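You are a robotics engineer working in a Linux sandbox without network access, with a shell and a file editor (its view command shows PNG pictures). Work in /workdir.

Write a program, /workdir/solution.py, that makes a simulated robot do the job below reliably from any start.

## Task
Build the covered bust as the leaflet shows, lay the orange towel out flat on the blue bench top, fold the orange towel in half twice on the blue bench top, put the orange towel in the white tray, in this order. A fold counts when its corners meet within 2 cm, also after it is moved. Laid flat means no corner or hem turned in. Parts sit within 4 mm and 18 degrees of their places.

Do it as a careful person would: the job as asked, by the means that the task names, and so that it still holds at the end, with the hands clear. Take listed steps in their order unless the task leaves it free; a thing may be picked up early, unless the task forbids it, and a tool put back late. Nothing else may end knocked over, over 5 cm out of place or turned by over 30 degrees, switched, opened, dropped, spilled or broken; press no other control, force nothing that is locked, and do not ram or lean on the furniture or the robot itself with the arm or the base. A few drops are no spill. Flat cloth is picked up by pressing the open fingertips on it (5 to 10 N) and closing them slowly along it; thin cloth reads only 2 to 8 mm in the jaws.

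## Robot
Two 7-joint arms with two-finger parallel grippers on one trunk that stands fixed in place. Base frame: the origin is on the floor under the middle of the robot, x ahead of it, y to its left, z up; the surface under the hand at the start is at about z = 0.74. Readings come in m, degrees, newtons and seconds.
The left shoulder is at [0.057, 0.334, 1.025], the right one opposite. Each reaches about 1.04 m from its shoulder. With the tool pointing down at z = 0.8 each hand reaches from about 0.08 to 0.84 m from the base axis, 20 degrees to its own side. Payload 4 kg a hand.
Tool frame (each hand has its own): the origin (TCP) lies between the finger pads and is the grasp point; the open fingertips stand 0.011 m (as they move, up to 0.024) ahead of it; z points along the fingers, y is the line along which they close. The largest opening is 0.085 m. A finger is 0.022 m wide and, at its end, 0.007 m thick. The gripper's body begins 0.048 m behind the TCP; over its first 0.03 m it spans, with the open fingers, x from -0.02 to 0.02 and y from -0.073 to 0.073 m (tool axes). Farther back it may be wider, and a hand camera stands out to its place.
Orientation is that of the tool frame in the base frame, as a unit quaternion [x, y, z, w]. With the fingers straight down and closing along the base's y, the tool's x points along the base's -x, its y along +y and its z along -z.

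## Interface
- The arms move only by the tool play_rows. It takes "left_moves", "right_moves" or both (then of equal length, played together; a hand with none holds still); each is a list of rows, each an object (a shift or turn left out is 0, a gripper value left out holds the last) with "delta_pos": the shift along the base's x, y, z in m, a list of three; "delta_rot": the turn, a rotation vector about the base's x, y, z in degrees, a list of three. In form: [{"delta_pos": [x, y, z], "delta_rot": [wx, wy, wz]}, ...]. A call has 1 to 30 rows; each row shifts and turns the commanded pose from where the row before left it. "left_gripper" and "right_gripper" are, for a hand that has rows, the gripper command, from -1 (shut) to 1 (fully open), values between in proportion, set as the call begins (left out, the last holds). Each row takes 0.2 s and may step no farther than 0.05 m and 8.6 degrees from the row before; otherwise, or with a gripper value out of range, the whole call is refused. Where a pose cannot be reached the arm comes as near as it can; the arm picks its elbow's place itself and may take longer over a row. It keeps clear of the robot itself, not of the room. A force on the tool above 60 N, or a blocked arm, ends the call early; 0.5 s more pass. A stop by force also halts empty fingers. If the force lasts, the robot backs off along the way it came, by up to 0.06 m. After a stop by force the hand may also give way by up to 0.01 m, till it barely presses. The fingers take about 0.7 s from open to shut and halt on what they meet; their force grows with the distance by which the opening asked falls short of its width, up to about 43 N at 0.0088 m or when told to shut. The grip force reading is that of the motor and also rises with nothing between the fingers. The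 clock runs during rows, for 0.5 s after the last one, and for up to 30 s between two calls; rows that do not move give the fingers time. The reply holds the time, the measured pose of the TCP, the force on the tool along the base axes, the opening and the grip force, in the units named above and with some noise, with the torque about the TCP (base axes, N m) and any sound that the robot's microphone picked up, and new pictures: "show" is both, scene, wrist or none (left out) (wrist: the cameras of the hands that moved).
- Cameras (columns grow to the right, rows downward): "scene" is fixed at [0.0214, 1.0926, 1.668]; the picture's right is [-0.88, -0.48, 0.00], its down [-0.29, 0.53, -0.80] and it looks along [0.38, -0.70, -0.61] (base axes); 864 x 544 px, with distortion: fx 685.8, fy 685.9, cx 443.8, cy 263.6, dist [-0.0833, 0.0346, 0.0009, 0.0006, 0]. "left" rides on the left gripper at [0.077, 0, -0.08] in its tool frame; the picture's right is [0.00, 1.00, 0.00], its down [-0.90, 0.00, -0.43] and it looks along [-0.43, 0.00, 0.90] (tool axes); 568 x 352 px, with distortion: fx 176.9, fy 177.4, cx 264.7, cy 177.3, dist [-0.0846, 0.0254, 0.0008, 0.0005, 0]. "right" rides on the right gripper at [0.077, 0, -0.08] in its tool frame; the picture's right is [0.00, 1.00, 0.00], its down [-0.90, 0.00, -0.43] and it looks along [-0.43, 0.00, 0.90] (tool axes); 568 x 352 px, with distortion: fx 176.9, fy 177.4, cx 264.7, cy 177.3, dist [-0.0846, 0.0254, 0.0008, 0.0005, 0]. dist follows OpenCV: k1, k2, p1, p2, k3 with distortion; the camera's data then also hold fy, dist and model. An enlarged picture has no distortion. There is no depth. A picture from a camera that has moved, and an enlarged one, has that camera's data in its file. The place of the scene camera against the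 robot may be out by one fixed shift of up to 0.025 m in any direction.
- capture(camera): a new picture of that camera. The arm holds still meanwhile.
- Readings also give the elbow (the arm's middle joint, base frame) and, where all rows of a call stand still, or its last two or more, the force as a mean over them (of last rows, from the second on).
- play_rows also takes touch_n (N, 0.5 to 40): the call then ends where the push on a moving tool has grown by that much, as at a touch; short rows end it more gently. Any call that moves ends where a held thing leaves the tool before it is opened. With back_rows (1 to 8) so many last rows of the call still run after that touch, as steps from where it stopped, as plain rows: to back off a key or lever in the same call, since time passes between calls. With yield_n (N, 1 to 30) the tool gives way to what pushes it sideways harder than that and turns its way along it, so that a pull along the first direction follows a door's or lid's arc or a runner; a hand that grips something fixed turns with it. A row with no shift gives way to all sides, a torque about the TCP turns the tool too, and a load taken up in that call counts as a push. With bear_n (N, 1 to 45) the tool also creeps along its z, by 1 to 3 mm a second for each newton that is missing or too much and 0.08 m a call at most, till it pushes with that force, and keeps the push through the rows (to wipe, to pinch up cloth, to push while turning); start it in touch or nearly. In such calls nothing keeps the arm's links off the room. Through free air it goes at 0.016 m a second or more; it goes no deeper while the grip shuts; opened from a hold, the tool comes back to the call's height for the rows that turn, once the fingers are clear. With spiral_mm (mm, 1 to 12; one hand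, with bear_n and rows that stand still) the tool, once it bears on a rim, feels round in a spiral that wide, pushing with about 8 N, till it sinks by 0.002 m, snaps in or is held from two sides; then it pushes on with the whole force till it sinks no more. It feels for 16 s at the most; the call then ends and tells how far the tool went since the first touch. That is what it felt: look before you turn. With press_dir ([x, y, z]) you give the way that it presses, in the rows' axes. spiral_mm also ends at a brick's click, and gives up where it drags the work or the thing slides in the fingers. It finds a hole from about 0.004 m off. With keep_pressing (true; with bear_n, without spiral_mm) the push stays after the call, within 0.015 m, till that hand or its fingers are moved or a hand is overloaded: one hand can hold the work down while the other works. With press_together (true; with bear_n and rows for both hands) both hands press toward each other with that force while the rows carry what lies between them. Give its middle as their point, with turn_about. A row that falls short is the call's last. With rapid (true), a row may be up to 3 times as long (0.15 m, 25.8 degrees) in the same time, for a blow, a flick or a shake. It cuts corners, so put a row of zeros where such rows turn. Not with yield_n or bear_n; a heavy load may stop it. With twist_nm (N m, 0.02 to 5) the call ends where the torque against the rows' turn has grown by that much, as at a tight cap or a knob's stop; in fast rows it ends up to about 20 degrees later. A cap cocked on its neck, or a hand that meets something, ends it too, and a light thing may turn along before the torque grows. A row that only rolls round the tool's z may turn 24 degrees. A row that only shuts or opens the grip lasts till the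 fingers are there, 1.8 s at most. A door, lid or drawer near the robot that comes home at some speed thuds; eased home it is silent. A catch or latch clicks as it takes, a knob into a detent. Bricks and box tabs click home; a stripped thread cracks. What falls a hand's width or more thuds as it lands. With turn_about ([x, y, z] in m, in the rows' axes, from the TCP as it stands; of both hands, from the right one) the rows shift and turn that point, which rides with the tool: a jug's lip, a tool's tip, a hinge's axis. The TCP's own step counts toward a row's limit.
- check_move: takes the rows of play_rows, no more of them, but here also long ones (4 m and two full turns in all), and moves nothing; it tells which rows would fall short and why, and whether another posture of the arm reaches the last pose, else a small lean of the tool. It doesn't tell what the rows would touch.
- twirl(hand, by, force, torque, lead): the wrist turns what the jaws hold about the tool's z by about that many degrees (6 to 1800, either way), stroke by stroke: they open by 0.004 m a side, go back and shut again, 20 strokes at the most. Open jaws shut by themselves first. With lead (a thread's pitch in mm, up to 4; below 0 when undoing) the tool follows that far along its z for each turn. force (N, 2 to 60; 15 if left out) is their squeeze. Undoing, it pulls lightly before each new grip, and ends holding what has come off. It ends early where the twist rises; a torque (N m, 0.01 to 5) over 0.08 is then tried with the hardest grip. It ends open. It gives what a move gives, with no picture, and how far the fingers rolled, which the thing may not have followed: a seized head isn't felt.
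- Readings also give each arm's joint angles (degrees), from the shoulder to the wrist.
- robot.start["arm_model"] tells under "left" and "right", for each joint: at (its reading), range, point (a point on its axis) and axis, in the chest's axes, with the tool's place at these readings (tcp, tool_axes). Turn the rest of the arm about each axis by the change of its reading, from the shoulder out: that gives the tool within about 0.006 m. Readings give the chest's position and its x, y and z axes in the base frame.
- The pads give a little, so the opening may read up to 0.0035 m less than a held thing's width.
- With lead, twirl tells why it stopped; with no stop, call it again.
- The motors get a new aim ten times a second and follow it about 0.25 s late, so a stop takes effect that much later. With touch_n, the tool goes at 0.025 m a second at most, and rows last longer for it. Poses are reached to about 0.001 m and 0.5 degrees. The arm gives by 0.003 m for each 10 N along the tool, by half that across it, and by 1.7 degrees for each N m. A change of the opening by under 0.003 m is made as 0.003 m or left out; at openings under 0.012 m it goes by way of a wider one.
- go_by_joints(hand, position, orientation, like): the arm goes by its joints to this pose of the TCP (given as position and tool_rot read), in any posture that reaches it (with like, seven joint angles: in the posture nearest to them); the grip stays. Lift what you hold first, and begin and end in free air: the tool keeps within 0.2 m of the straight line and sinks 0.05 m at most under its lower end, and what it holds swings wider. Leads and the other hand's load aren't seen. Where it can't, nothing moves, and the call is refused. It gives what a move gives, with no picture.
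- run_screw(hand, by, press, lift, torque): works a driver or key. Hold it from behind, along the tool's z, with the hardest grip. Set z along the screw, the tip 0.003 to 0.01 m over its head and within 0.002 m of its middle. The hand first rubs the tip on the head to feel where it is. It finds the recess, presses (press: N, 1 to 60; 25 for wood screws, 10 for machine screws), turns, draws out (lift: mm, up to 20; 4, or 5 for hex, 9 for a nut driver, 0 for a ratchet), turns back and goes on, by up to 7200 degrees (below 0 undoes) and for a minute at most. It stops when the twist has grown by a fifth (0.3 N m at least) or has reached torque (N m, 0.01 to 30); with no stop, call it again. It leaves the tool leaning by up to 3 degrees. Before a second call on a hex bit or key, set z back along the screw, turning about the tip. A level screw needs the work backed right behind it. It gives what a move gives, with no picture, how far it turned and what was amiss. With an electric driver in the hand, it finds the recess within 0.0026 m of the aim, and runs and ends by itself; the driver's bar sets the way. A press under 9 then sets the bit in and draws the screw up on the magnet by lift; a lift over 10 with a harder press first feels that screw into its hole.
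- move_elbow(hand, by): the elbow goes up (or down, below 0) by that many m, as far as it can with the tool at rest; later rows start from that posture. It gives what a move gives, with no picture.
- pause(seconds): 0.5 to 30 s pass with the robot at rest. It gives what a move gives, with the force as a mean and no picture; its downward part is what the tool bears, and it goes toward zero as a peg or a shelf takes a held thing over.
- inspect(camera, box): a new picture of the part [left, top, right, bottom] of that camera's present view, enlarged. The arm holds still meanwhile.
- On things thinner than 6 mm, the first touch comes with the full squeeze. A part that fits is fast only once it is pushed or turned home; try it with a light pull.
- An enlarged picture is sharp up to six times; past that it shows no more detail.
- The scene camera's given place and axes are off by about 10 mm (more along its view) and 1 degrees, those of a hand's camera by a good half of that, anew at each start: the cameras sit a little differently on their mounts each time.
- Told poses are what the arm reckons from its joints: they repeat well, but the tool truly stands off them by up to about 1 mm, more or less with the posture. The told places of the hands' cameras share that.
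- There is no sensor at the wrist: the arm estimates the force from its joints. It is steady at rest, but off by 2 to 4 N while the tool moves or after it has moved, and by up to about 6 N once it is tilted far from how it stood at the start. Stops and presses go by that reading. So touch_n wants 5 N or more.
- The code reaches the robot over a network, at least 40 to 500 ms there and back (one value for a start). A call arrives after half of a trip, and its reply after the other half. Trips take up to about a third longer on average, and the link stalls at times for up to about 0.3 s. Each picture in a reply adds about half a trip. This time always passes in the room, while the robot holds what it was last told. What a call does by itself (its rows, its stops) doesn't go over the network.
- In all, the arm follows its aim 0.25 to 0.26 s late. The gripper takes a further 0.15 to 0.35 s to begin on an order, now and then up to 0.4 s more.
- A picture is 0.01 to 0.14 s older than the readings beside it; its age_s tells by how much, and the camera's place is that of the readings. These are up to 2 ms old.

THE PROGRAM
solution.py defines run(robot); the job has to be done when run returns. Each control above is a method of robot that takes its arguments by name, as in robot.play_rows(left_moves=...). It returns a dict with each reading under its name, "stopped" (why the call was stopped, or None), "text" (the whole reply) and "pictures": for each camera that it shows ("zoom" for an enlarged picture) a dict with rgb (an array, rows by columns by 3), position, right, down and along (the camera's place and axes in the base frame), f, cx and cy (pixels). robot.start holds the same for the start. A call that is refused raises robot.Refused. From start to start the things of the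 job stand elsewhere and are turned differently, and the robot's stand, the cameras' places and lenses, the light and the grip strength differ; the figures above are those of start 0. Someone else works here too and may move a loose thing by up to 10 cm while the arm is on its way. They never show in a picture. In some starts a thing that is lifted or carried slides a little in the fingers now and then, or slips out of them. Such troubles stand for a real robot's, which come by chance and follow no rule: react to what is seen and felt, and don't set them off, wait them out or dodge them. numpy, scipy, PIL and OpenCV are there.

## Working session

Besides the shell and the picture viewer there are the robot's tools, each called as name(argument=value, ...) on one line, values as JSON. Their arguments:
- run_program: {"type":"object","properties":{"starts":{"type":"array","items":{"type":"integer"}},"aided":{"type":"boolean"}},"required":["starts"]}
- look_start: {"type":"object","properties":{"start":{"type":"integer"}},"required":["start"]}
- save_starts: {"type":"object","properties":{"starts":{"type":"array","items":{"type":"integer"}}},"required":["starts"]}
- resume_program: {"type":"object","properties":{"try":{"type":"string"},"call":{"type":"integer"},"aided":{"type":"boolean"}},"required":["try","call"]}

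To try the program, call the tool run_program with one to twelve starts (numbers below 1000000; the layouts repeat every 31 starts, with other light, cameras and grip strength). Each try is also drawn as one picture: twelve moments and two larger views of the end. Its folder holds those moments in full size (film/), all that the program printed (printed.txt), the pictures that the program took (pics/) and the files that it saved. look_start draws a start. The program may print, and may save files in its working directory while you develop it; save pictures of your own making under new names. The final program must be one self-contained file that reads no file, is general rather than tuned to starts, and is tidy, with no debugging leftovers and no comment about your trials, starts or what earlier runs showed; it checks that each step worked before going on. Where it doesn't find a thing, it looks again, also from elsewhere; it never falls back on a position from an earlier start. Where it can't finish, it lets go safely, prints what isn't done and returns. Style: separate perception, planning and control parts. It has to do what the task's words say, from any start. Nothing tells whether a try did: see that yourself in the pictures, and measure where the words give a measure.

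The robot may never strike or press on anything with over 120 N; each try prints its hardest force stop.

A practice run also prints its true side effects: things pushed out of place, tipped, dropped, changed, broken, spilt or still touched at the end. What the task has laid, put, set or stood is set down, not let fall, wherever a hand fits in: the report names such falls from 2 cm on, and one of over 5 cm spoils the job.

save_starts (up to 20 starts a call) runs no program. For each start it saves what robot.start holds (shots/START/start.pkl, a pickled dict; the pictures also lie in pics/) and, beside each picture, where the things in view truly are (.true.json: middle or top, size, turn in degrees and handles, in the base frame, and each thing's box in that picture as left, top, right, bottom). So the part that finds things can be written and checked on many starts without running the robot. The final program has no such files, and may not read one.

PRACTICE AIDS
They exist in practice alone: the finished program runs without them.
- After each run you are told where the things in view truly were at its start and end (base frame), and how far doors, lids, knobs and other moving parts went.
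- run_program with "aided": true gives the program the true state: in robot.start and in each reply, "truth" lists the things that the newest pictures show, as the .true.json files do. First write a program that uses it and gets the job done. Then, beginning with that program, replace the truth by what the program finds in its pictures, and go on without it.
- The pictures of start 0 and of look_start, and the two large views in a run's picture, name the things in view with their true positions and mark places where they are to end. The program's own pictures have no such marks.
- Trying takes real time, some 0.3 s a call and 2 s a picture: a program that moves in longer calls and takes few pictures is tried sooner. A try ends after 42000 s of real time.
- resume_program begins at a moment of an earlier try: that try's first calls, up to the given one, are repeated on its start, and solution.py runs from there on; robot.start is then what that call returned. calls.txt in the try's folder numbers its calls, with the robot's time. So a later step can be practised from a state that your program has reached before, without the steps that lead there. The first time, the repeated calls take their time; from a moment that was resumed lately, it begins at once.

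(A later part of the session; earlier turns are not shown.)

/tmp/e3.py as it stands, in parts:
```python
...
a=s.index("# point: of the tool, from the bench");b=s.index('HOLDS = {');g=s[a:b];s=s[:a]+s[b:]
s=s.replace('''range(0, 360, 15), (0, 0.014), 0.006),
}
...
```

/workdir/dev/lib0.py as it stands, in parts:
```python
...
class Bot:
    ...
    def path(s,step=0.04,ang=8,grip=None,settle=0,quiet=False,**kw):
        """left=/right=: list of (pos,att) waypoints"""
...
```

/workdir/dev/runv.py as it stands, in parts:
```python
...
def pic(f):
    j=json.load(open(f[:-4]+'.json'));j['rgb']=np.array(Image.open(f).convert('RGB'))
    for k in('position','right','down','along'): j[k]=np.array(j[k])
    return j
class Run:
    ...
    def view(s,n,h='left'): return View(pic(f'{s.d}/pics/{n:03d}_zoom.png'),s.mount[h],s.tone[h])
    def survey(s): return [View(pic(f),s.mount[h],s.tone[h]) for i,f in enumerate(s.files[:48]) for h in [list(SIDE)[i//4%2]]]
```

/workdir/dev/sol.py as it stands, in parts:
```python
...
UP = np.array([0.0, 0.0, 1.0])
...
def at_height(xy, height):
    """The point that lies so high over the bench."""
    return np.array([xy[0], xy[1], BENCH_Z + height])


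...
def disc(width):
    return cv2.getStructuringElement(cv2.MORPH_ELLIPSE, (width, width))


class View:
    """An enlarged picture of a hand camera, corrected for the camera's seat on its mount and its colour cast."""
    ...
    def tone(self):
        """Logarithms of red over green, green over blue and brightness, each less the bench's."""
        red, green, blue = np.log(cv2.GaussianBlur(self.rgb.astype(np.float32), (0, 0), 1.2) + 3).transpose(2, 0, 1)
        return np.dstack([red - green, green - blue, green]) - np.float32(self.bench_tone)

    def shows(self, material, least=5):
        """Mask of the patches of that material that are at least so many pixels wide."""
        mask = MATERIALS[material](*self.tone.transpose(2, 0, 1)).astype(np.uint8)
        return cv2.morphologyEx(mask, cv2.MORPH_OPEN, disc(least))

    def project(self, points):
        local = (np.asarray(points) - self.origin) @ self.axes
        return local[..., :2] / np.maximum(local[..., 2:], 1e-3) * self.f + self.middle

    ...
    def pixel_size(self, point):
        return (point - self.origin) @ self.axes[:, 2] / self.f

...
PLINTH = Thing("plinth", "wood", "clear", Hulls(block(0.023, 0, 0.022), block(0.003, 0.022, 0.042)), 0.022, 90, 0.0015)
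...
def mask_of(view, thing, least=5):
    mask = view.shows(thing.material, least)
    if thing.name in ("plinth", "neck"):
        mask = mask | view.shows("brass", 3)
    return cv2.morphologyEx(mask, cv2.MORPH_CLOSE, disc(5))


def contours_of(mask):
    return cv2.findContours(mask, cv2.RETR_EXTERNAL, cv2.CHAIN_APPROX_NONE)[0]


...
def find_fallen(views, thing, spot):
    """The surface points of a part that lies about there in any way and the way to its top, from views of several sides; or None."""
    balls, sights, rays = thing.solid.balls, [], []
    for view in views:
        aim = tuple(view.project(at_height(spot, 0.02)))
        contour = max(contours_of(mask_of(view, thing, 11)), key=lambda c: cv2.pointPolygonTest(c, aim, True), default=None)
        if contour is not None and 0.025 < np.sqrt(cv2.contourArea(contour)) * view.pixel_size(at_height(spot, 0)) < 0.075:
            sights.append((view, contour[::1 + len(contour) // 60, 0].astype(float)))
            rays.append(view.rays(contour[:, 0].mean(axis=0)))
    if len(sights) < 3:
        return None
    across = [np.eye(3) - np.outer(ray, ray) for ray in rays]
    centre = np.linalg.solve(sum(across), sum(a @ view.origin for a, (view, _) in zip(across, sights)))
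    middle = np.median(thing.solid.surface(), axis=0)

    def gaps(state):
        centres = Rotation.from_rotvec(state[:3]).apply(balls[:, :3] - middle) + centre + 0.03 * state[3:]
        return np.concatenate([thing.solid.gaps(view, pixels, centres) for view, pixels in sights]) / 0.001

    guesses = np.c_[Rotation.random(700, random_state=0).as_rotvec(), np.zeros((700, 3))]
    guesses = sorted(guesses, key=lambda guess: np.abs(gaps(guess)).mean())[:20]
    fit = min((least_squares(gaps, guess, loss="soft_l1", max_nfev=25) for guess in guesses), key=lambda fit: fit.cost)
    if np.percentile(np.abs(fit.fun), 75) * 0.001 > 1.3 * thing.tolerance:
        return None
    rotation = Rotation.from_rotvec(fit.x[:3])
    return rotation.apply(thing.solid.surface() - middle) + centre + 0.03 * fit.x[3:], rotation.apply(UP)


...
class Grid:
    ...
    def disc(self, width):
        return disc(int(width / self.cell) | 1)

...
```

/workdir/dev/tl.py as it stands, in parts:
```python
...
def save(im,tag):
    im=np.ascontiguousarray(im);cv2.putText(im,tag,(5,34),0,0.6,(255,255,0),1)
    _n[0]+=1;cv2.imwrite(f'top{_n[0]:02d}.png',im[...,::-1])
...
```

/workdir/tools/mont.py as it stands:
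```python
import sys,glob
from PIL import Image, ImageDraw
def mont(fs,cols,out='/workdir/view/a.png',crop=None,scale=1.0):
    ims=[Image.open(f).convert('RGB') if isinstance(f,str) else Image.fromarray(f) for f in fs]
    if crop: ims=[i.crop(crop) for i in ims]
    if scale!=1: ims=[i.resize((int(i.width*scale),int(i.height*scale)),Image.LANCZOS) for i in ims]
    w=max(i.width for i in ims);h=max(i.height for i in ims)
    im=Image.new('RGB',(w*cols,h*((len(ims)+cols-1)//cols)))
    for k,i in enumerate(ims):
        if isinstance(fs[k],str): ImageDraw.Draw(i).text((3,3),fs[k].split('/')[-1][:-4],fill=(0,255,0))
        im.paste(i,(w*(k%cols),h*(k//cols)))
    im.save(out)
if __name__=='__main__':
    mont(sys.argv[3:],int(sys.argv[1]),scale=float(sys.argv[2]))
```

```bash
cd /workdir && for s in 1 7; do echo == $s; grep -v "STOP.*touch" runs/116_start$s/log.txt | cut -c1-170 | grep -v '^ *[0-9.]* *probe' | sed -n 1,75p; done
```

```text
== 1
#58 t37 surveyed stand true-est [0.6 2.6] z 0 yaw 90.0 tilt 0 | w 85.3 F [0.1, 0.1, -0.4] j7 90
#58 t37 surveyed plinth true-est [1.7 4.9] z 0 yaw 0.2 tilt 0 | w 85.3 F [0.1, 0.1, -0.4] j7 90
#58 t37 surveyed neck true-est [1.1 1.7] z 0 yaw -0.6 tilt 0 | w 85.3 F [0.1, 0.1, -0.4] j7 90
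#58 t37 surveyed head true-est [1.4 1.4] z 0 yaw 0.2 tilt 0 | w 85.3 F [0.1, 0.1, -0.4] j7 90
#58 t37 surveyed cover true-est [2.6 4.9] z 0 yaw 0.0 tilt 0 | w 85.3 F [0.1, 0.1, -0.4] j7 90
#60 t50 sight stand true-est [0.7 2.5] z 0 yaw 90.0 tilt 0 | w 85.3 F [0.9, 0.6, 0.5] j7 76
#60 t50 nose 89.1109492763603 | w 85.3 F [0.9, 0.6, 0.5] j7 76
#60 t50 peg [0.1 0.4] | w 85.3 F [0.9, 0.6, 0.5] j7 76
#62 t53 sight plinth true-est [0.9 1.4] z 0 yaw 0.3 tilt 0 | w 85.3 F [-0.2, 0.7, 0.0] j7 70
#65 t63 bare plinth 0.00 | w 66.3 F [-0.3, 0.4, 0.9] j7 78
#68 t69 gripped | w 45.9 F [0.1, 0.5, 0.2] j7 76
#73 TOPPLED plinth
#75 t83 sight stand true-est [1.  2.2] z 0 yaw 90.0 tilt 0 | w 84.7 F [-0.6, 1.5, 0.2] j7 100
#75 t83 nose 88.62386486981889 | w 84.7 F [-0.6, 1.5, 0.2] j7 100
#75 t83 peg [0.4 0.4] | w 84.7 F [-0.6, 1.5, 0.2] j7 100
#77 t85 sight plinth None | w 84.7 F [-0.1, -0.1, 0.5] j7 88
#79 t87 sight plinth None | w 84.7 F [-0.5, 0.8, 0.5] j7 88
#137 t118 surveyed stand true-est [0.7 2.6] z 0 yaw 0.9 tilt 0 | w 84.7 F [-0.1, 0.1, -0.1] j7 89
#137 t118 surveyed plinth true-est [ 2.  -5.3] z -15 yaw 1.1 tilt 137 | w 84.7 F [-0.1, 0.1, -0.1] j7 89
#137 t118 surveyed neck true-est [1.2 1.5] z 0 yaw 0.3 tilt 0 | w 84.7 F [-0.1, 0.1, -0.1] j7 89
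#137 t118 surveyed head true-est [1.1 1. ] z 0 yaw 0.6 tilt 0 | w 84.7 F [-0.1, 0.1, -0.1] j7 89
#137 t118 surveyed cover true-est [2.2 4.5] z 0 yaw 0.0 tilt 0 | w 84.7 F [-0.1, 0.1, -0.1] j7 89
#139 t126 sight plinth true-est [ 0.8 -5. ] z -15 yaw -0.0 tilt 137 | w 84.7 F [-0.4, 1.2, 0.4] j7 81
#139 t126 grasp [270.   0.   0.] gap 0.013 | w 84.7 F [-0.4, 1.2, 0.4] j7 81
#143 t141 bare plinth 0.00 | w 66.0 F [-0.2, 1.8, 0.4] j7 -91
#146 t146 gripped | w 45.9 F [-0.8, 1.5, 0.6] j7 -90
#147 t150 carried True | w 45.9 F [-0.2, 2.1, -1.1] j7 -101
#148 t150 bare stand 0.00 | w 45.9 F [-0.2, 2.1, -1.1] j7 -101
  STOP 156.5 stopped in row 21 (left hand): the force on the tool changed by as much as was asked
#151 t156 probe [0. 0.] [0.5 2.2 4.3] | w 45.9 F [0.0, 2.6, 0.3] j7 -100
#152 t158 pressed [3.  4.5 2.3] | w 45.9 F [-2.0, 9.9, 14.1] j7 -100
#153 t160 pressed [ 3.3  4.  -0.3] | w 45.9 F [-2.9, 8.9, 19.7] j7 -100
#155 t164 released plinth true-est [2.9 0.6] z -12 yaw -0.1 tilt 127 | w 66.0 F [-0.4, 1.1, -1.8] j7 -101
#157 t166 sight stand true-est [0.2 1.1] z 0 yaw 90.0 tilt 0 | w 84.7 F [-0.1, 2.5, -0.3] j7 -110
#157 t166 nose 89.05041122196258 | w 84.7 F [-0.1, 2.5, -0.3] j7 -110
#157 t166 seated plinth 0.96 | w 84.7 F [-0.1, 2.5, -0.3] j7 -110
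#157 t166 peg None | w 84.7 F [-0.1, 2.5, -0.3] j7 -110
#159 t169 sight neck true-est [0.1 1.5] z 0 yaw -1.3 tilt 0 | w 84.7 F [0.0, 1.8, 0.4] j7 -85
#162 t177 bare neck 0.00 | w 58.1 F [0.0, 0.9, 0.3] j7 112
#165 t184 gripped | w 37.1 F [0.2, 2.1, -0.5] j7 108
#170 TOPPLED neck
#172 t195 sight stand true-est [1.  2.2] z 0 yaw 90.0 tilt 0 | w 84.7 F [-0.3, 1.5, -0.3] j7 102
#172 t195 nose 89.30050508885435 | w 84.7 F [-0.3, 1.5, -0.3] j7 102
#172 t195 seated plinth 0.88 | w 84.7 F [-0.3, 1.5, -0.3] j7 102
#172 t195 peg None | w 84.7 F [-0.3, 1.5, -0.3] j7 102
#174 t198 sight neck None | w 84.7 F [0.5, 2.0, -1.2] j7 120
#176 t200 sight neck None | w 84.7 F [-0.7, 2.8, -1.5] j7 119
#234 t232 surveyed stand true-est [0.4 2.6] z 0 yaw 0.9 tilt 0 | w 84.7 F [0.4, 1.0, -1.5] j7 90
#234 t232 surveyed head true-est [1.3 1.1] z 0 yaw 0.5 tilt 0 | w 84.7 F [0.4, 1.0, -1.5] j7 90
#234 t232 surveyed cover true-est [2.5 4.9] z 0 yaw 0.0 tilt 0 | w 84.7 F [0.4, 1.0, -1.5] j7 90
#243 t249 fallen [793.7 -76.7] None neck true-est [-393.8  681.5] z -749 yaw -142.0 tilt 95 | w 84.7 F [0.4, 1.2, -1.9] j7 -0
#251 t261 fallen [ 855.6 -229.3] None neck true-est [-455.7  834.1] z -749 yaw -142.0 tilt 95 | w 84.7 F [1.9, 1.2, -2.3] j7 -41
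#259 t274 fallen [531.9  96. ] None neck true-est [-132.   508.8] z -749 yaw -142.0 tilt 95 | w 84.7 F [0.4, 0.3, -0.8] j7 28
#317 t307 surveyed stand true-est [0.7 2.4] z 0 yaw 0.9 tilt 0 | w 84.7 F [-0.1, 0.9, -0.8] j7 90
#317 t307 surveyed head true-est [1.2 1. ] z 0 yaw 0.2 tilt 0 | w 84.7 F [-0.1, 0.9, -0.8] j7 90
#317 t307 surveyed cover true-est [2.2 4.7] z 0 yaw 0.0 tilt 0 | w 84.7 F [-0.1, 0.9, -0.8] j7 90
#326 t325 fallen [792.9 -77.9] None neck true-est [-393.   682.7] z -749 yaw -142.0 tilt 95 | w 84.7 F [0.5, 2.1, -1.3] j7 1
#334 t337 fallen [ 856.3 -227.3] None neck true-est [-456.4  832.1] z -749 yaw -142.0 tilt 95 | w 84.7 F [2.0, 1.2, -2.1] j7 -39
#342 t349 fallen [531.8  95.8] None neck true-est [-131.9  509. ] z -749 yaw -142.0 tilt 95 | w 84.7 F [-0.3, 1.4, -0.8] j7 35
#400 t383 surveyed stand true-est [0.5 2.4] z 0 yaw 0.9 tilt 0 | w 84.7 F [-0.7, 1.7, -0.7] j7 90
#400 t383 surveyed head true-est [1.2 1. ] z 0 yaw 0.4 tilt 0 | w 84.7 F [-0.7, 1.7, -0.7] j7 90
#400 t383 surveyed cover true-est [2.5 4.5] z 0 yaw 0.0 tilt 0 | w 84.7 F [-0.7, 1.7, -0.7] j7 90
#409 t401 fallen [792.5 -78.6] None neck true-est [-392.6  683.4] z -749 yaw -142.0 tilt 95 | w 84.7 F [0.1, 2.6, -1.0] j7 -0
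#418 t414 fallen [ 842.3 -221.2] None neck true-est [-442.4  826. ] z -749 yaw -142.0 tilt 95 | w 84.7 F [0.9, 0.8, -2.3] j7 -7
#426 t426 fallen [530.8  97. ] None neck true-est [-130.9  507.8] z -749 yaw -142.0 tilt 95 | w 84.7 F [-0.4, 0.4, -0.4] j7 33
#484 t459 surveyed stand true-est [0.6 2.5] z 0 yaw 0.9 tilt 0 | w 84.7 F [-1.3, 1.6, 0.0] j7 90
#484 t459 surveyed head true-est [1.1 0.9] z 0 yaw 0.6 tilt 0 | w 84.7 F [-1.3, 1.6, 0.0] j7 90
#484 t459 surveyed cover true-est [2.6 4.3] z 0 yaw 0.0 tilt 0 | w 84.7 F [-1.3, 1.6, 0.0] j7 90
#493 t477 fallen [792.5 -77.5] None neck true-est [-392.6  682.3] z -749 yaw -142.0 tilt 95 | w 84.7 F [0.5, 1.7, 0.2] j7 0
#502 t490 fallen [ 848.8 -226.6] None neck true-est [-448.9  831.4] z -749 yaw -142.0 tilt 95 | w 84.7 F [0.1, 1.0, -2.2] j7 -41
#510 t502 fallen [531.8  96. ] None neck true-est [-131.9  508.8] z -749 yaw -142.0 tilt 95 | w 84.7 F [0.6, 0.3, 0.0] j7 30
#568 t538 surveyed stand true-est [0.6 2.9] z 0 yaw 0.9 tilt 0 | w 84.7 F [-0.5, 1.0, -0.1] j7 89
#568 t538 surveyed head true-est [1.1 1.1] z 0 yaw 0.3 tilt 0 | w 84.7 F [-0.5, 1.0, -0.1] j7 89
#568 t538 surveyed cover true-est [2.2 4. ] z 0 yaw 0.0 tilt 0 | w 84.7 F [-0.5, 1.0, -0.1] j7 89
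#578 t562 fallen [792.9 -77.5] None neck true-est [-393.   682.3] z -749 yaw -142.0 tilt 95 | w 84.7 F [0.7, 2.1, -2.1] j7 -1
== 7
#58 t65 surveyed stand true-est [0.6 2.2] z 0 yaw 90.0 tilt 0 | w 85.1 F [-0.3, -0.2, -0.2] j7 91
#58 t65 surveyed plinth true-est [-0.9  1.4] z 0 yaw 0.7 tilt 0 | w 85.1 F [-0.3, -0.2, -0.2] j7 91
#58 t65 surveyed neck true-est [1.4 0.2] z 0 yaw -6.7 tilt 0 | w 85.1 F [-0.3, -0.2, -0.2] j7 91
#58 t65 surveyed head true-est [1.1 1.4] z 0 yaw -0.7 tilt 0 | w 85.1 F [-0.3, -0.2, -0.2] j7 91
#58 t65 surveyed cover true-est [-0.8  6.4] z 0 yaw 0.0 tilt 0 | w 85.1 F [-0.3, -0.2, -0.2] j7 91
#60 t76 sight stand true-est [0.7 3. ] z 0 yaw 90.0 tilt 0 | w 85.1 F [-0.2, -0.9, -0.3] j7 112
#60 t76 nose 88.96726054030309 | w 85.1 F [-0.2, -0.9, -0.3] j7 112
#60 t76 peg [-0.1  0.3] | w 85.1 F [-0.2, -0.9, -0.3] j7 112
#62 t79 sight plinth true-est [0.4 2.2] z 0 yaw 0.5 tilt 0 | w 85.1 F [0.5, -0.1, -0.5] j7 112
#65 t90 bare plinth 0.00 | w 66.4 F [-0.4, 0.0, 0.2] j7 132
#68 t97 gripped | w 46.1 F [-0.3, 0.1, 1.1] j7 134
#73 TOPPLED plinth
#75 t110 sight stand true-est [1.1 3. ] z 0 yaw 90.0 tilt 0 | w 85.1 F [-1.9, -1.3, 0.5] j7 130
#75 t110 nose 88.59204972998461 | w 85.1 F [-1.9, -1.3, 0.5] j7 130
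#75 t110 peg [0.2 0.3] | w 85.1 F [-1.9, -1.3, 0.5] j7 130
#77 t113 sight plinth None | w 85.1 F [0.8, 0.1, 0.9] j7 130
#79 t115 sight plinth true-est [0.1 7.2] z -15 yaw -0.2 tilt 137 | w 85.1 F [0.7, 0.0, -0.5] j7 129
#81 t117 sight plinth true-est [0.2 8.1] z -15 yaw -0.2 tilt 137 | w 85.1 F [0.9, -1.3, 0.5] j7 137
#81 t117 grasp [90.  0.  0.] gap 0.013 | w 85.1 F [0.9, -1.3, 0.5] j7 137
#84 t128 bare plinth 0.00 | w 66.1 F [-0.7, 0.0, 1.5] j7 95
#87 t135 gripped | w 46.1 F [-0.9, -0.4, 1.6] j7 96
#88 t138 carried True | w 46.1 F [-0.8, -0.7, -0.1] j7 96
#89 t138 bare stand 0.00 | w 46.1 F [-0.8, -0.7, -0.1] j7 96
  STOP 146.7 stopped in row 21 (left hand): the force on the tool changed by as much as was asked
#92 t147 probe [0. 0.] [ 0.4 -2.3  3.3] | w 46.1 F [0.1, -2.0, 1.0] j7 97
#93 t149 pressed [ 1.4 -3.9  1. ] | w 46.1 F [-1.6, -4.7, 12.7] j7 98
#94 t151 pressed [ 1.9 -3.2 -1.6] | w 46.1 F [-5.3, -4.5, 21.3] j7 98
#96 t155 released plinth true-est [2.3 2.5] z -12 yaw 0.0 tilt 127 | w 66.1 F [-1.0, 0.7, -1.7] j7 96
#98 t158 sight stand true-est [0.5 2.9] z 0 yaw 90.0 tilt 0 | w 85.1 F [-1.0, -0.6, 0.2] j7 103
#98 t158 nose 88.97219876596591 | w 85.1 F [-1.0, -0.6, 0.2] j7 103
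#98 t158 seated plinth 0.92 | w 85.1 F [-1.0, -0.6, 0.2] j7 103
#98 t158 peg None | w 85.1 F [-1.0, -0.6, 0.2] j7 103
#100 t161 sight neck true-est [1.2 1.6] z 0 yaw -1.9 tilt 0 | w 85.1 F [0.6, -0.3, -1.1] j7 76
#102 t168 bare neck 0.00 | w 58.0 F [-1.3, -0.4, 0.6] j7 -62
#105 t175 gripped | w 37.3 F [0.0, 0.1, 3.0] j7 -58
#111 TOPPLED neck
#113 t188 sight stand true-est [-0.1  1.7] z 0 yaw 90.0 tilt 0 | w 85.1 F [-1.2, -0.7, 0.2] j7 -47
#113 t188 nose 88.71446433723153 | w 85.1 F [-1.2, -0.7, 0.2] j7 -47
#113 t188 seated plinth 0.87 | w 85.1 F [-1.2, -0.7, 0.2] j7 -47
#113 t188 peg None | w 85.1 F [-1.2, -0.7, 0.2] j7 -47
#115 t191 sight neck None | w 85.1 F [0.5, -0.2, -0.4] j7 -76
#117 t194 sight neck None | w 85.1 F [0.5, -0.7, -1.1] j7 -76
#175 t250 surveyed stand true-est [0.4 2.2] z 0 yaw 1.0 tilt 0 | w 85.1 F [1.2, -0.4, 0.5] j7 88
#175 t250 surveyed neck true-est [   2.3 -281.6] z -9 yaw -16.8 tilt 95 | w 85.1 F [1.2, -0.4, 0.5] j7 88
#175 t250 surveyed head true-est [1.1 1.5] z 0 yaw 1.1 tilt 0 | w 85.1 F [1.2, -0.4, 0.5] j7 88
#175 t250 surveyed cover true-est [-1.4  6.8] z 0 yaw 0.0 tilt 0 | w 85.1 F [1.2, -0.4, 0.5] j7 88
#177 t258 sight neck None | w 85.1 F [-0.8, -0.8, 1.2] j7 116
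#179 t260 sight neck None | w 85.1 F [-1.0, -0.2, 0.2] j7 116
#187 t277 fallen [385.4 -11.1] (array([43.8, 89.5, -8.4]), array([353.8, -38.3, 739.9])) neck true-est [ 1.1 13.8] z -9 yaw -26.0 tilt 95 | w 85.1 F [-0.5, -1.1, -0.5] j7
#191 t287 righting [399.4   3.8 768.1] [ 50.  -38.6 -46. ] [719.3 527.7 780.1] [60.7  3.8 37.1] 41 | w 85.1 F [-0.2, -1.0, 0.0] j7 90
#196 t306 righting grip | w 40.3 F [-0.2, 0.5, -1.2] j7 115
  STOP 321.4 stopped in row 10 (left hand): the force on the tool changed by as much as was asked
#200 t321 righting set [0.1 0.2 0.9] | w 40.0 F [-1.3, -0.5, 2.7] j7 95
#204 t330 sight neck true-est [0.2 2.5] z 0 yaw -2.0 tilt 0 | w 85.1 F [-0.7, -0.9, -1.0] j7 80
#204 t330 grasp [180.   0.   0.] gap 0.033 | w 85.1 F [-0.7, -0.9, -1.0] j7 80
#206 t334 bare neck 1.00 | w 58.0 F [-0.6, -0.4, 0.2] j7 44
#206 t334 gone | w 58.0 F [-0.6, -0.4, 0.2] j7 44
#208 t338 sight stand true-est [0.1 2.7] z 0 yaw 90.0 tilt 0 | w 85.1 F [-0.6, -0.3, -0.5] j7 28
#208 t338 nose 88.72309754508963 | w 85.1 F [-0.6, -0.3, -0.5] j7 28
#208 t338 seated plinth 0.91 | w 85.1 F [-0.6, -0.3, -0.5] j7 28
#208 t338 peg None | w 85.1 F [-0.6, -0.3, -0.5] j7 28
#210 t341 sight neck true-est [0.4 2.5] z 0 yaw -0.5 tilt 0 | w 85.1 F [-0.8, -0.2, 1.2] j7 50
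#212 t344 sight neck true-est [-0.  2.] z 0 yaw -1.0 tilt 0 | w 85.1 F [0.7, 0.4, -0.1] j7 50
#212 t344 grasp [180.   0.   0.] gap 0.033 | w 85.1 F [0.7, 0.4, -0.1] j7 50
#214 t348 bare neck 0.00 | w 58.0 F [-0.3, -0.4, 0.0] j7 52
#217 t355 gripped | w 37.3 F [0.2, -0.8, 1.1] j7 51
#218 t362 carried True | w 36.7 F [-0.2, 0.1, -0.8] j7 -81
#219 t362 bare stand 0.00 | w 36.7 F [-0.2, 0.1, -0.8] j7 -81
  STOP 367.8 stopped in row 9 (left hand): the force on the tool changed by as much as was asked
#222 t368 probe [0. 0.] [-0.1  0.7 33.4] | w 36.7 F [-1.2, -0.6, 0.8] j7 -80
  STOP 374.0 stopped in row 14 (left hand): the force on the tool changed by as much as was asked
#225 t374 probe [0.  2.2] [-0.3  2.4 33.7] | w 36.7 F [-0.5, 0.2, 1.4] j7 -80
  STOP 380.7 stopped in row 16 (left hand): the force on the tool changed by as much as was asked
#228 t381 probe [-0.  -2.2] [-0.4 -2.4 33.1] | w 36.7 F [-0.7, -0.3, 2.7] j7 -80
  STOP 387.1 stopped in row 15 (left hand): the force on the tool changed by as much as was asked
```

```bash
cd /workdir && grep -v "STOP.*touch" runs/116_start29/log.txt | cut -c1-150 | sed -n 10,36p; cat dev/runv.py; cat dev/dbg.py; cat dev/mt.py
```

```text
#65 t74 bare plinth 0.00 | w 66.4 F [2.3, -1.9, 0.9] j7 114
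#68 t80 gripped | w 46.0 F [-0.8, -2.9, 0.5] j7 114
#73 TOPPLED plinth
#75 t96 sight stand true-est [0.3 0.3] z 0 yaw 90.0 tilt 0 | w 84.8 F [-1.7, -3.3, -1.1] j7 84
#75 t96 nose 89.15106250548044 | w 84.8 F [-1.7, -3.3, -1.1] j7 84
#75 t96 peg [0.3 0.6] | w 84.8 F [-1.7, -3.3, -1.1] j7 84
#77 t99 sight plinth true-est [-8.2 -1.3] z -15 yaw -3.3 tilt 137 | w 84.8 F [-1.3, -2.3, -1.0] j7 93
#79 t101 sight plinth None | w 84.8 F [-0.4, -2.7, -1.2] j7 86
#137 t139 surveyed stand true-est [-0.6  0.4] z 0 yaw 1.1 tilt 0 | w 84.8 F [-0.4, -1.2, 0.8] j7 90
#137 t139 surveyed neck true-est [1.2 0.2] z 0 yaw -2.5 tilt 0 | w 84.8 F [-0.4, -1.2, 0.8] j7 90
#137 t139 surveyed head true-est [-0.1 -0.8] z 0 yaw -0.4 tilt 0 | w 84.8 F [-0.4, -1.2, 0.8] j7 90
#137 t139 surveyed cover true-est [ 0.4 -0.3] z 0 yaw 0.0 tilt 0 | w 84.8 F [-0.4, -1.2, 0.8] j7 90
#146 t164 fallen [535.2 252.1] None plinth true-est [-16.2  -4.1] z -15 yaw 16.0 tilt 137 | w 84.8 F [0.5, -3.2, -0.8] j7 54
#204 t204 surveyed stand true-est [-0.8 -0.4] z 0 yaw 1.1 tilt 0 | w 84.8 F [-0.7, -0.6, -0.2] j7 90
#204 t204 surveyed neck true-est [1.2 1.1] z 0 yaw -1.1 tilt 0 | w 84.8 F [-0.7, -0.6, -0.2] j7 90
#204 t204 surveyed head true-est [ 0.1 -0.9] z 0 yaw 0.0 tilt 0 | w 84.8 F [-0.7, -0.6, -0.2] j7 90
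#204 t204 surveyed cover true-est [0.6 0. ] z 0 yaw 0.0 tilt 0 | w 84.8 F [-0.7, -0.6, -0.2] j7 90
#213 t230 fallen [534.4 251. ] None plinth true-est [-15.4  -3. ] z -15 yaw 16.0 tilt 137 | w 85.2 F [-0.3, -3.2, -1.0] j7 53
#271 t270 surveyed stand true-est [-1.4 -0.3] z 0 yaw 1.1 tilt 0 | w 84.8 F [-1.4, -0.6, -3.2] j7 90
#271 t270 surveyed neck true-est [1.4 0.2] z 0 yaw -3.1 tilt 0 | w 84.8 F [-1.4, -0.6, -3.2] j7 90
#271 t270 surveyed head true-est [-0.1 -0.9] z 0 yaw 2.8 tilt 0 | w 84.8 F [-1.4, -0.6, -3.2] j7 90
#271 t270 surveyed cover true-est [0.4 0.1] z 0 yaw 0.0 tilt 0 | w 84.8 F [-1.4, -0.6, -3.2] j7 90
#281 t296 fallen [534.  251.9] None plinth true-est [-15.   -3.9] z -15 yaw 16.0 tilt 137 | w 85.2 F [0.2, -1.0, -0.4] j7 52
#339 t337 surveyed stand true-est [-1.2  1.1] z 0 yaw 1.1 tilt 0 | w 84.8 F [-2.4, -2.2, -0.6] j7 89
#339 t337 surveyed neck true-est [2. 0.] z 0 yaw -4.6 tilt 0 | w 84.8 F [-2.4, -2.2, -0.6] j7 89
#339 t337 surveyed head true-est [ 0.2 -1. ] z 0 yaw 0.5 tilt 0 | w 84.8 F [-2.4, -2.2, -0.6] j7 89
#339 t337 surveyed cover true-est [0.8 0. ] z 0 yaw 0.0 tilt 0 | w 84.8 F [-2.4, -2.2, -0.6] j7 89
import sys,json,glob,os,pickle;sys.path[:0]=['/workdir/dev','/workdir/tools']
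import sol
sol.debug=lambda *a,**k:None
from sol import *
from mont import mont
from PIL import Image
def pic(f):
    j=json.load(open(f[:-4]+'.json'));j['rgb']=np.array(Image.open(f).convert('RGB'))
    for k in('position','right','down','along'): j[k]=np.array(j[k])
    return j
class Run:
    def __init__(s,d):
        s.d=d='/workdir/runs/'+d;s.files=sorted(glob.glob(d+'/pics/*_zoom.png'))
        c=d+'/cal.pkl'
        if not os.path.exists(c):
            P=[pic(f) for f in s.files[:48]];S={h:[P[8*i+4*k:8*i+4*k+4] for i in range(6)] for k,h in enumerate(SIDE)}
            pickle.dump(({h:fit_mount(S[h]) for h in SIDE},{h:find_bench_tone(sum(S[h],[])) for h in SIDE}),open(c,'wb'))
        s.mount,s.tone=pickle.load(open(c,'rb'))
    def view(s,n,h='left'): return View(pic(f'{s.d}/pics/{n:03d}_zoom.png'),s.mount[h],s.tone[h])
    def survey(s): return [View(pic(f),s.mount[h],s.tone[h]) for i,f in enumerate(s.files[:48]) for h in [list(SIDE)[i//4%2]]]

import pickle,time
STATE='*';TRUTH={};G={};LOG=open('log.txt','w',buffering=1)
def log(*a): print(*a,file=LOG)
np.set_printoptions(precision=1,suppress=True,linewidth=200)
class Spy:
    """dev wrapper: keeps truth, prints stops"""
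    def __init__(s,r):
        s._r=r;s.Refused=r.Refused;s.start=dict(r.start);s.note(r.start);s.n=0;s.last=r.start
        if 'left_position' not in s.start or not {'left','right','scene'}<=set(s.start.get('pictures') or {}):
            pics={h:s.note(r.capture(camera=h))['pictures'][h] for h in('left','right','scene')}
            s.start=dict(r.pause(seconds=0.5));s.start['pictures']=pics;s.n=4
        G['spy']=s
    def note(s,r):
        for t in r.get('truth') or []: TRUTH[t['name']+('_top' if 'top' in t else '')]=t
        if 'left_position' in r: s.last=r
        for n in ('clear dust cover','white tray','bust stand','leaflet'):
            if n in TRUTH and 'watch' in G:
                p=np.array(TRUTH[n]['centre']);q=G['watch'].setdefault(n,p)
                if np.linalg.norm(p-q)>0.0016: log(f'  MOVED #{s.n} {n} {1000*(p-q)}',*[(1000*np.array(s.last[h+'_position']),np.round(G['arms'].attitude(h))) for h in SIDE]);G['watch'][n]=p
        if 'short' in (r.get('text') or '') and 'left_position' in r: log('  SHORT',[x for x in r['text'].split('\n') if 'short' in x][0][:200])
        if r.get('stopped'): log('  STOP',r['time_s'],r['stopped'].split('; the comm')[0])
        return r
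    def __getattr__(s,n):
        f=getattr(s._r,n)
        def call(**k):
            s.n+=1
            if n=='play_rows' and 'cols' in G:
                for h in SIDE:
                    p,R=np.array(s.last[h+'_position']),Rotation.from_quat(s.last[h+'_tool_rot']);B=hand_balls(max(s.last[h+'_width'],(k.get(h+'_gripper',-1)+1)*0.0425));best=(1,)
                    for row in k.get(h+'_moves',[]):
                        p=p+row['delta_pos'];R=Rotation.from_rotvec(row.get('delta_rot',[0,0,0]),degrees=True)*R;w=(p,tool_attitude(R,0));c=clearance(w,B,G['cols'])
                        if c<best[0]: best=(c,w)
                    if best[0]<0.003:
                        import traceback;log(f'  NEAR #{s.n} {h} {1000*best[0]:.0f} at {1000*best[1][0]} {best[1][1]}',[x.name for x in traceback.extract_stack()[-5:-1]])
            return s.note(f(**k))
        return call
def st(A,h):
    r=A.reading;return f"t={r['time_s']} p={r[h+'_position']} F={r[h+'_force']} w={r[h+'_width']} ff={r[h+'_finger_force']}"
def tw():
    t=TRUTH['orange towel'];c=np.array(t['own_corners']);d=np.linalg.norm(c[:,None]-c,axis=2)*1000;return f"{np.round(1000*(c-[0,0,.74])).astype(int).tolist()} open {t['lies_open']} top {1000*(t['top_z']-.74):.0f}"+(f" SPREAD {d.max():.0f}" if d.max()<80 else f" PAIRS {np.sort(d,1)[:,1].max():.0f}" if np.sort(d,1)[:,1].max()<50 else '')
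NAMES={'stand':'bust stand','cover':'clear dust cover','plinth':'walnut plinth','neck':'grey bust neck','head':'grey bust head'}
def debug(msg,thing=None,pose=None,level=0.0):
    r=G['spy'].last;o=f"#{G['spy'].n} t{r['time_s']:.0f} {msg}"
    if thing is not None:
        o+=' '+thing.name
        t=TRUTH.get(NAMES[thing.name])
        if pose is None: o+=' None'
        elif t:
            y=t['yaw']+180;q=np.array(t['centre'][:2])+direction(y)*{'head':-0.0192,'neck':-0.0062}.get(thing.name,0)
            o+=f" true-est {(q-pose[:2])*1000} z {(t['foot_top_z'][0]-0.74-level)*1000:.0f} yaw {wrap(y-pose[2],thing.period or 360) if thing is not COVER else 0:.1f} tilt {t['tilt']}"
        else: o+=f" {pose*[1000,1000,1]}"
    log(o+f" | w {r['left_width']*1000:.1f} F {r['left_force']} j7 {r['left_joint angles'][6]:.0f}")
_v=[0]
def debug_view(view,cloth):
    _v[0]+=1;pickle.dump((view.picture,view.bench_tone,TRUTH['orange towel'],G['arms'].mount[min(SIDE,key=lambda h:np.linalg.norm(G['arms'].position(h)-view.origin))]),open(f'top{_v[0]:02d}.pkl','wb'))
    q,m=cloth.quadrilateral
    log(f"#{G['spy'].n} t{G['spy'].last['time_s']:.0f} VIEW{_v[0]} {tw()} area {cloth.area/.10275:.2f} whole {cloth.whole} misfit {m*1000:.0f} sides {np.linalg.norm(q-np.roll(q,1,0),axis=1)*1000}")
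def setup(robot,bust=True):
    """survey and bust, or the state that an earlier try saved"""
    import os
    S=Spy(robot);A=G['arms']=Arms(S);P=Workplace(A)
    if robot.start['time_s']>1:
        import glob
        for f in sorted(glob.glob(f'/workdir/runs/{STATE}/state.pkl'))[::-1]:
            d=pickle.load(open(f,'rb'))
            if np.linalg.norm(d['poses'][0][:2]-TRUTH['blue bench top_top']['top'][:2]-[-0.055,0.29])<0.004: break
        log('state',f)
        A.mount,A.bench_tone=d['mount'],d['tone'];P.plan=BenchPlan();P.plan.__dict__.update(d["plan"],views=[]);P.plan.grid=Grid((0.15, -0.95), (1.25, 0.95), 0.005)
        P.poses=dict(zip(P.poses,d['poses']));P.built=list(Bust.order);G['watch']={};G['cols']=P.obstacles();return S,A,P
    P.survey()
    try: Bust(P).build()
    except Trouble as e: log('BUST FAILED',e);A.set_down()
    pickle.dump(dict(mount=A.mount,tone=A.bench_tone,plan={k:v for k,v in P.plan.__dict__.items() if k not in('views','grid')},poses=list(P.poses.values())),open('state.pkl','wb'))
    G['watch']={};G['cols']=P.obstacles();log(f'#{S.n} BUST DONE');return S,A,P
_s=[0]
def debug_shot(tag,*hands,r=0.06):
    A=G['arms']
    for h in hands:
        v=A.look(h,A.position(h)+A.rotation(h).apply([0,0,0.035]),r);_s[0]+=1
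        cv2.imwrite(f's{_v[0]:02d}_{_s[0]:02d}_{tag}_{h}.png',cv2.resize(np.ascontiguousarray(v.rgb[:,:,::-1]),None,fx=.7,fy=.7,interpolation=cv2.INTER_AREA))
def debug_lift(paths):
    G['arms'].follow({h:p[:1] for h,p in paths.items()},step=0.02,turn=6);debug_shot('F1lift',*SIDE)
"""montage: mt.py COLS SIZE files... -> view/a.png"""
import sys,cv2,numpy as np,os
c,z=int(sys.argv[1]),int(sys.argv[2]);I=[]
for f in sys.argv[3:]:
    im=cv2.imread(f);h,w=im.shape[:2];m=min(h,w);im=cv2.resize(im[(h-m)//2:(h+m)//2,(w-m)//2:(w+m)//2],(z,z),interpolation=cv2.INTER_AREA)
    cv2.putText(im,f.split('_start')[-1][:-4],(3,z-6),0,0.42,(255,255,255),1);I.append(im)
I+=[I[0]*0]*(-len(I)%c);cv2.imwrite('/workdir/view/a.png',np.vstack([np.hstack(I[i:i+c]) for i in range(0,len(I),c)]))
```

```bash
cd /workdir && cat > dev/fp.py <<'E'
from runv import *
R=Run('116_start29');ns=[int(os.path.basename(f)[:3]) for f in R.files];print([n for n in ns if 137<n<150 or 204<n<216], [n for n in ns if 60<n<82])
E
python3 dev/fp.py; sed -n 138,147p runs/116_start29/calls.txt | cut -c1-100
```

```text
[138, 139, 140, 141, 142, 143, 144, 145, 148, 149, 205, 206, 207, 208, 209, 211, 212, 213, 214, 215] [61, 62, 63, 64, 68, 70, 75]
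138 151.6 s play_rows
139 151.8 s inspect
140 154.7 s play_rows
141 154.9 s inspect
142 159.7 s play_rows
143 161.3 s play_rows
144 161.6 s inspect
145 164.0 s play_rows
146 164.2 s inspect
147 167.8 s play_rows
```

```bash
cd /workdir && cat > dev/fp.py <<'E'
from runv import *
R=Run('116_start29');print(R.files[102:106]);os.system('python3 dev/mt.py 3 330 '+' '.join(R.files[52:54]+R.files[102:106]))
E
python3 dev/fp.py
```

```text
['/workdir/runs/116_start29/pics/159_zoom.png', '/workdir/runs/116_start29/pics/161_zoom.png', '/workdir/runs/116_start29/pics/165_zoom.png', '/workdir/runs/116_start29/pics/167_zoom.png']
```

View /workdir/view/a.png

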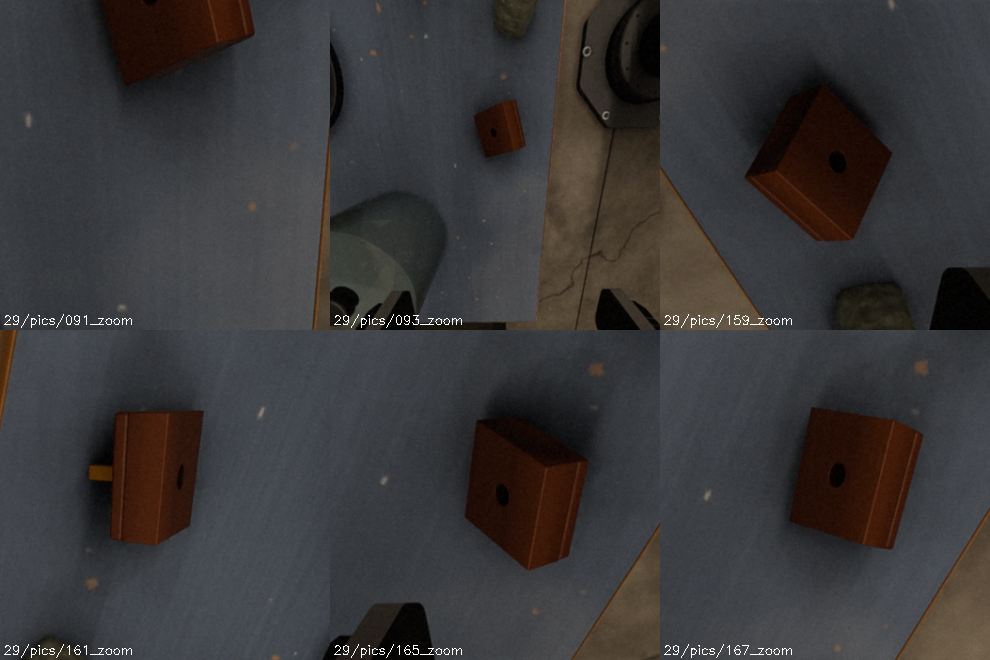

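```bash
cd /workdir && cat > dev/fp.py <<'E'
from runv import *
R=Run('116_start29');V=[R.view(n) for n in (159,161,165,167)];spot=np.array([.535,.252]);o=[]
for v in V:
    m=mask_of(v,PLINTH,11);im=v.rgb.copy();cv2.drawContours(im,contours_of(m),-1,(0,255,0),2);o.append(cv2.resize(im,(400,400)))
    aim=tuple(v.project(at_height(spot,.02)));c=max(contours_of(m), key=lambda c: cv2.pointPolygonTest(c, aim, True));print(v.rgb.shape,np.sqrt(cv2.contourArea(c)) * v.pixel_size(at_height(spot, 0)))
Image.fromarray(np.hstack(o)).save('/workdir/view/a.png')
import inspect
src=inspect.getsource(find_fallen).replace("    if np.percentile","    print(np.percentile(np.abs(fit.fun), [50,75,90]),Rotation.from_rotvec(fit.x[:3]).apply(UP))\n    if np.percentile")
exec(src,sol.__dict__);print(sol.find_fallen(V,PLINTH,spot) is None)
E
python3 dev/fp.py
```

```text
(351, 568, 3) 0.04350462412143613
(351, 568, 3) 0.04940262556933959
(351, 568, 3) 0.03921182969011804
(351, 568, 3) 0.037552241222221436
[1.82270357 3.59394041 6.50024078] [-0.96557831 -0.2590016   0.02401454]
True
```

View /workdir/view/a.png

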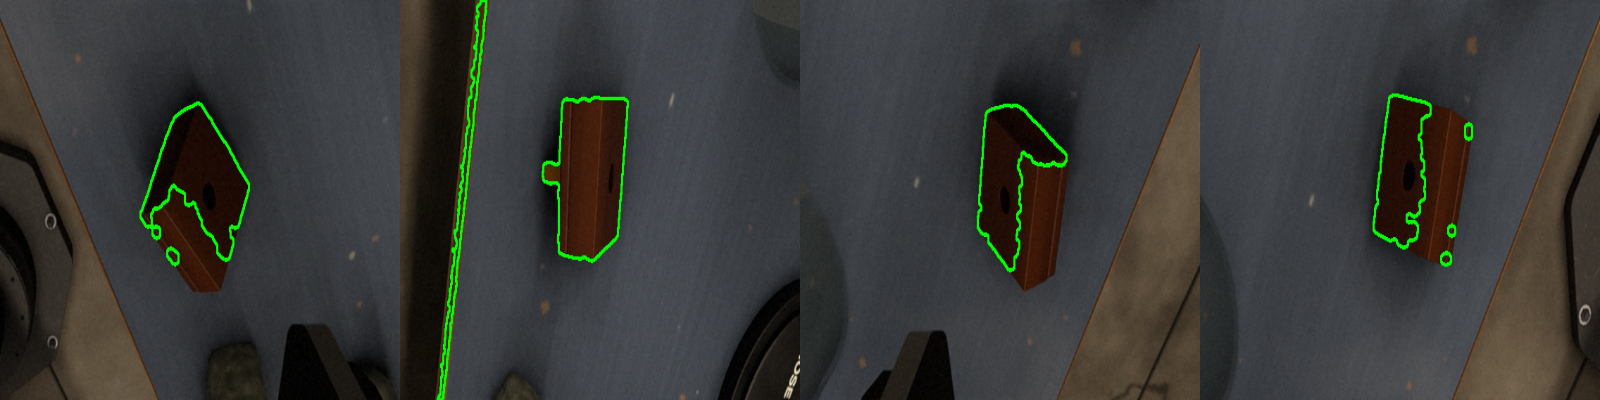

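```bash
cd /workdir && cat > dev/fp2.py <<'E'
from runv import *
np.set_printoptions(precision=2,suppress=True,linewidth=200)
R=Run('116_start29');V=[R.view(n) for n in (159,161,165,167)]
for v in V:
    t=v.tone;m=cv2.erode((t[...,0]>0.45).astype(np.uint8),disc(5))>0;m[:,:150]=0;m[:,450:]=0;x=t[m]
    print(np.percentile(np.c_[x,x[:,1]-x[:,0]],[2,50,98],axis=0).T.tolist().__repr__()[:0],np.percentile(np.c_[x,x[:,1]-x[:,0]],[2,50,98],axis=0).T.ravel())
# plinth top views and towel in other runs
for d in sorted(glob.glob('/workdir/runs/11[46]_start*')):
    R=Run(os.path.basename(d));v=View(pic(R.files[49]),R.mount['left'],R.tone['left']);t=v.tone
    m=cv2.erode((t[...,0]>0.3).astype(np.uint8),disc(7))>0;m[:,:200]=0;m[:,370:]=0;m[:90]=0;m[260:]=0;x=t[m]
    S=R.survey();y=np.concatenate([w.tone[cv2.erode(w.shows('orange'),disc(15))>0][::20] for w in S[::3]])
    print(d[-11:],np.percentile(np.c_[x,x[:,1]-x[:,0]],[5,50,95],axis=0).T.ravel(),'| towel',np.percentile(np.c_[y,y[:,1]-y[:,0]],[5,50,95],axis=0).T.ravel())
E
python3 dev/fp2.py
```

```text
 [ 0.67  0.9   1.03  0.26  0.73  1.07 -2.21 -1.49 -0.73 -0.55 -0.17  0.17]
 [ 0.62  0.8   0.87  0.49  0.75  1.64 -1.18 -0.8  -0.44 -0.28 -0.06  1.04]
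 [ 0.7   0.88  0.98  0.28  0.75  1.1  -2.08 -1.29 -0.63 -0.54 -0.12  0.2 ]
 [ 0.72  0.89  0.97  0.51  0.81  1.12 -1.57 -1.16 -0.54 -0.36 -0.07  0.22]
114_start38 [ 0.5   0.57  0.63  0.35  0.49  0.59 -0.37 -0.17 -0.01 -0.17 -0.09 -0.05] | towel [ 0.87  0.97  1.13  1.26  1.34  1.51 -0.82 -0.22  0.13  0.3   0.38  0.45]
114_start62 [ 0.5   0.6   0.65  0.37  0.53  0.62 -0.38 -0.18 -0.06 -0.15 -0.08 -0.03] | towel [ 0.94  1.02  1.23  1.26  1.4   1.52 -1.18 -0.24  0.05  0.08  0.39  0.47]
114_start63 [ 0.46  0.56  0.62  0.32  0.48  0.55 -0.43 -0.22 -0.13 -0.14 -0.08 -0.05] | towel [ 0.84  0.94  1.2   1.25  1.38  1.59 -1.17 -0.33  0.01  0.24  0.44  0.53]
114_start64 [ 0.47  0.51  0.56  0.34  0.44  0.49 -0.39 -0.17 -0.02 -0.15 -0.07 -0.04] | towel [ 0.79  0.92  1.21  1.24  1.33  1.58 -1.24 -0.3   0.03  0.24  0.43  0.5 ]
114_start65 [ 0.55  0.65  0.7   0.38  0.57  0.65 -0.61 -0.39 -0.26 -0.19 -0.1  -0.03] | towel [ 0.93  1.04  1.27  1.29  1.39  1.57 -1.07 -0.28  0.2   0.15  0.36  0.45]
114_start66 [ 0.49  0.55  0.62  0.33  0.46  0.54 -0.6  -0.34 -0.17 -0.18 -0.1  -0.04] | towel [ 0.84  0.94  1.17  1.25  1.36  1.56 -1.04 -0.28  0.02  0.25  0.43  0.52]
114_start67 [ 0.5   0.58  0.63  0.37  0.5   0.58 -0.41 -0.15  0.02 -0.15 -0.08 -0.05] | towel [ 0.94  1.02  1.27  1.27  1.39  1.55 -1.27 -0.27 -0.    0.07  0.38  0.45]
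114_start68 [ 0.56  0.64  0.7   0.38  0.55  0.65 -0.7  -0.49 -0.21 -0.19 -0.09 -0.05] | towel [ 0.95  1.03  1.26  1.27  1.46  1.58 -1.15 -0.31 -0.04  0.09  0.42  0.54]
114_start70 [ 0.52  0.56  0.6   0.37  0.47  0.52 -0.45 -0.18  0.   -0.16 -0.1  -0.07] | towel [ 0.92  1.01  1.23  1.26  1.34  1.51 -1.25 -0.26  0.05  0.14  0.34  0.4 ]
114_start71 [ 0.53  0.62  0.66  0.38  0.55  0.61 -0.63 -0.38 -0.24 -0.17 -0.08 -0.04] | towel [ 0.94  1.02  1.23  1.26  1.37  1.53 -1.17 -0.24  0.05  0.13  0.36  0.43]
114_start72 [ 0.47  0.56  0.63  0.32  0.46  0.56 -0.48 -0.26 -0.11 -0.17 -0.11 -0.08] | towel [ 0.9   0.98  1.22  1.23  1.31  1.48 -1.16 -0.23  0.08  0.2   0.33  0.39]
114_start73 [ 0.48  0.58  0.65  0.34  0.5   0.61 -0.47 -0.23 -0.13 -0.16 -0.09 -0.03] | towel [ 0.93  1.01  1.2   1.26  1.36  1.52 -0.99 -0.18  0.08  0.18  0.36  0.43]
/116_start0 [ 0.48  0.55  0.6   0.34  0.49  0.56 -0.45 -0.28 -0.17 -0.15 -0.07 -0.02] | towel [ 0.78  0.9   1.2   1.25  1.36  1.58 -1.34 -0.27  0.    0.24  0.47  0.55]
/116_start1 [ 0.46  0.57  0.63  0.35  0.51  0.6  -0.36 -0.15 -0.05 -0.14 -0.07 -0.01] | towel [ 0.92  1.02  1.24  1.32  1.47  1.62 -1.12 -0.33  0.04  0.17  0.46  0.56]
116_start13 [ 0.52  0.59  0.62  0.37  0.5   0.56 -0.57 -0.29 -0.16 -0.17 -0.09 -0.05] | towel [ 0.87  0.97  1.25  1.26  1.36  1.54 -1.42 -0.3   0.01  0.08  0.41  0.47]
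/116_start2 [ 0.49  0.54  0.58  0.34  0.45  0.5  -0.29 -0.06  0.1  -0.18 -0.09 -0.05] | towel [ 0.87  0.99  1.32  1.27  1.44  1.64 -1.29 -0.28  0.05  0.09  0.46  0.56]
116_start22 [ 0.46  0.54  0.59  0.33  0.48  0.55 -0.38 -0.19 -0.09 -0.14 -0.07 -0.03] | towel [ 0.81  0.92  1.23  1.26  1.35  1.57 -1.26 -0.27  0.05  0.22  0.44  0.5 ]
116_start27 [ 0.51  0.56  0.6   0.37  0.48  0.53 -0.52 -0.25 -0.11 -0.16 -0.09 -0.05] | towel [ 0.86  0.97  1.21  1.26  1.39  1.59 -1.13 -0.29  0.08  0.2   0.43  0.52]
116_start29 [ 0.48  0.56  0.62  0.35  0.48  0.57 -0.41 -0.15 -0.03 -0.15 -0.08 -0.03] | towel [ 0.91  0.99  1.23  1.28  1.41  1.58 -1.07 -0.16  0.1   0.15  0.43  0.51]
/116_start3 [ 0.48  0.58  0.64  0.36  0.5   0.6  -0.46 -0.23 -0.11 -0.15 -0.09 -0.03] | towel [ 0.92  1.03  1.25  1.31  1.43  1.57 -1.02 -0.28  0.16  0.19  0.4   0.48]
/116_start4 [ 0.49  0.57  0.63  0.36  0.49  0.59 -0.49 -0.26 -0.1  -0.15 -0.09 -0.05] | towel [ 0.92  1.01  1.2   1.29  1.39  1.58 -1.05 -0.3   0.    0.24  0.39  0.48]
/116_start5 [ 0.52  0.61  0.66  0.37  0.52  0.61 -0.59 -0.32 -0.16 -0.18 -0.09 -0.05] | towel [ 0.95  1.03  1.25  1.23  1.35  1.52 -1.23 -0.25  0.08  0.08  0.33  0.4 ]
/116_start7 [ 0.48  0.55  0.61  0.34  0.48  0.57 -0.51 -0.31 -0.15 -0.16 -0.08 -0.04] | towel [ 0.82  0.92  1.09  1.24  1.32  1.49 -0.84 -0.25  0.06  0.34  0.4   0.46]
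/116_start8 [ 0.54  0.58  0.62  0.39  0.5   0.56 -0.55 -0.31 -0.12 -0.17 -0.09 -0.04] | towel [ 0.87  0.97  1.2   1.26  1.34  1.53 -1.2  -0.23  0.09  0.18  0.39  0.45]
```

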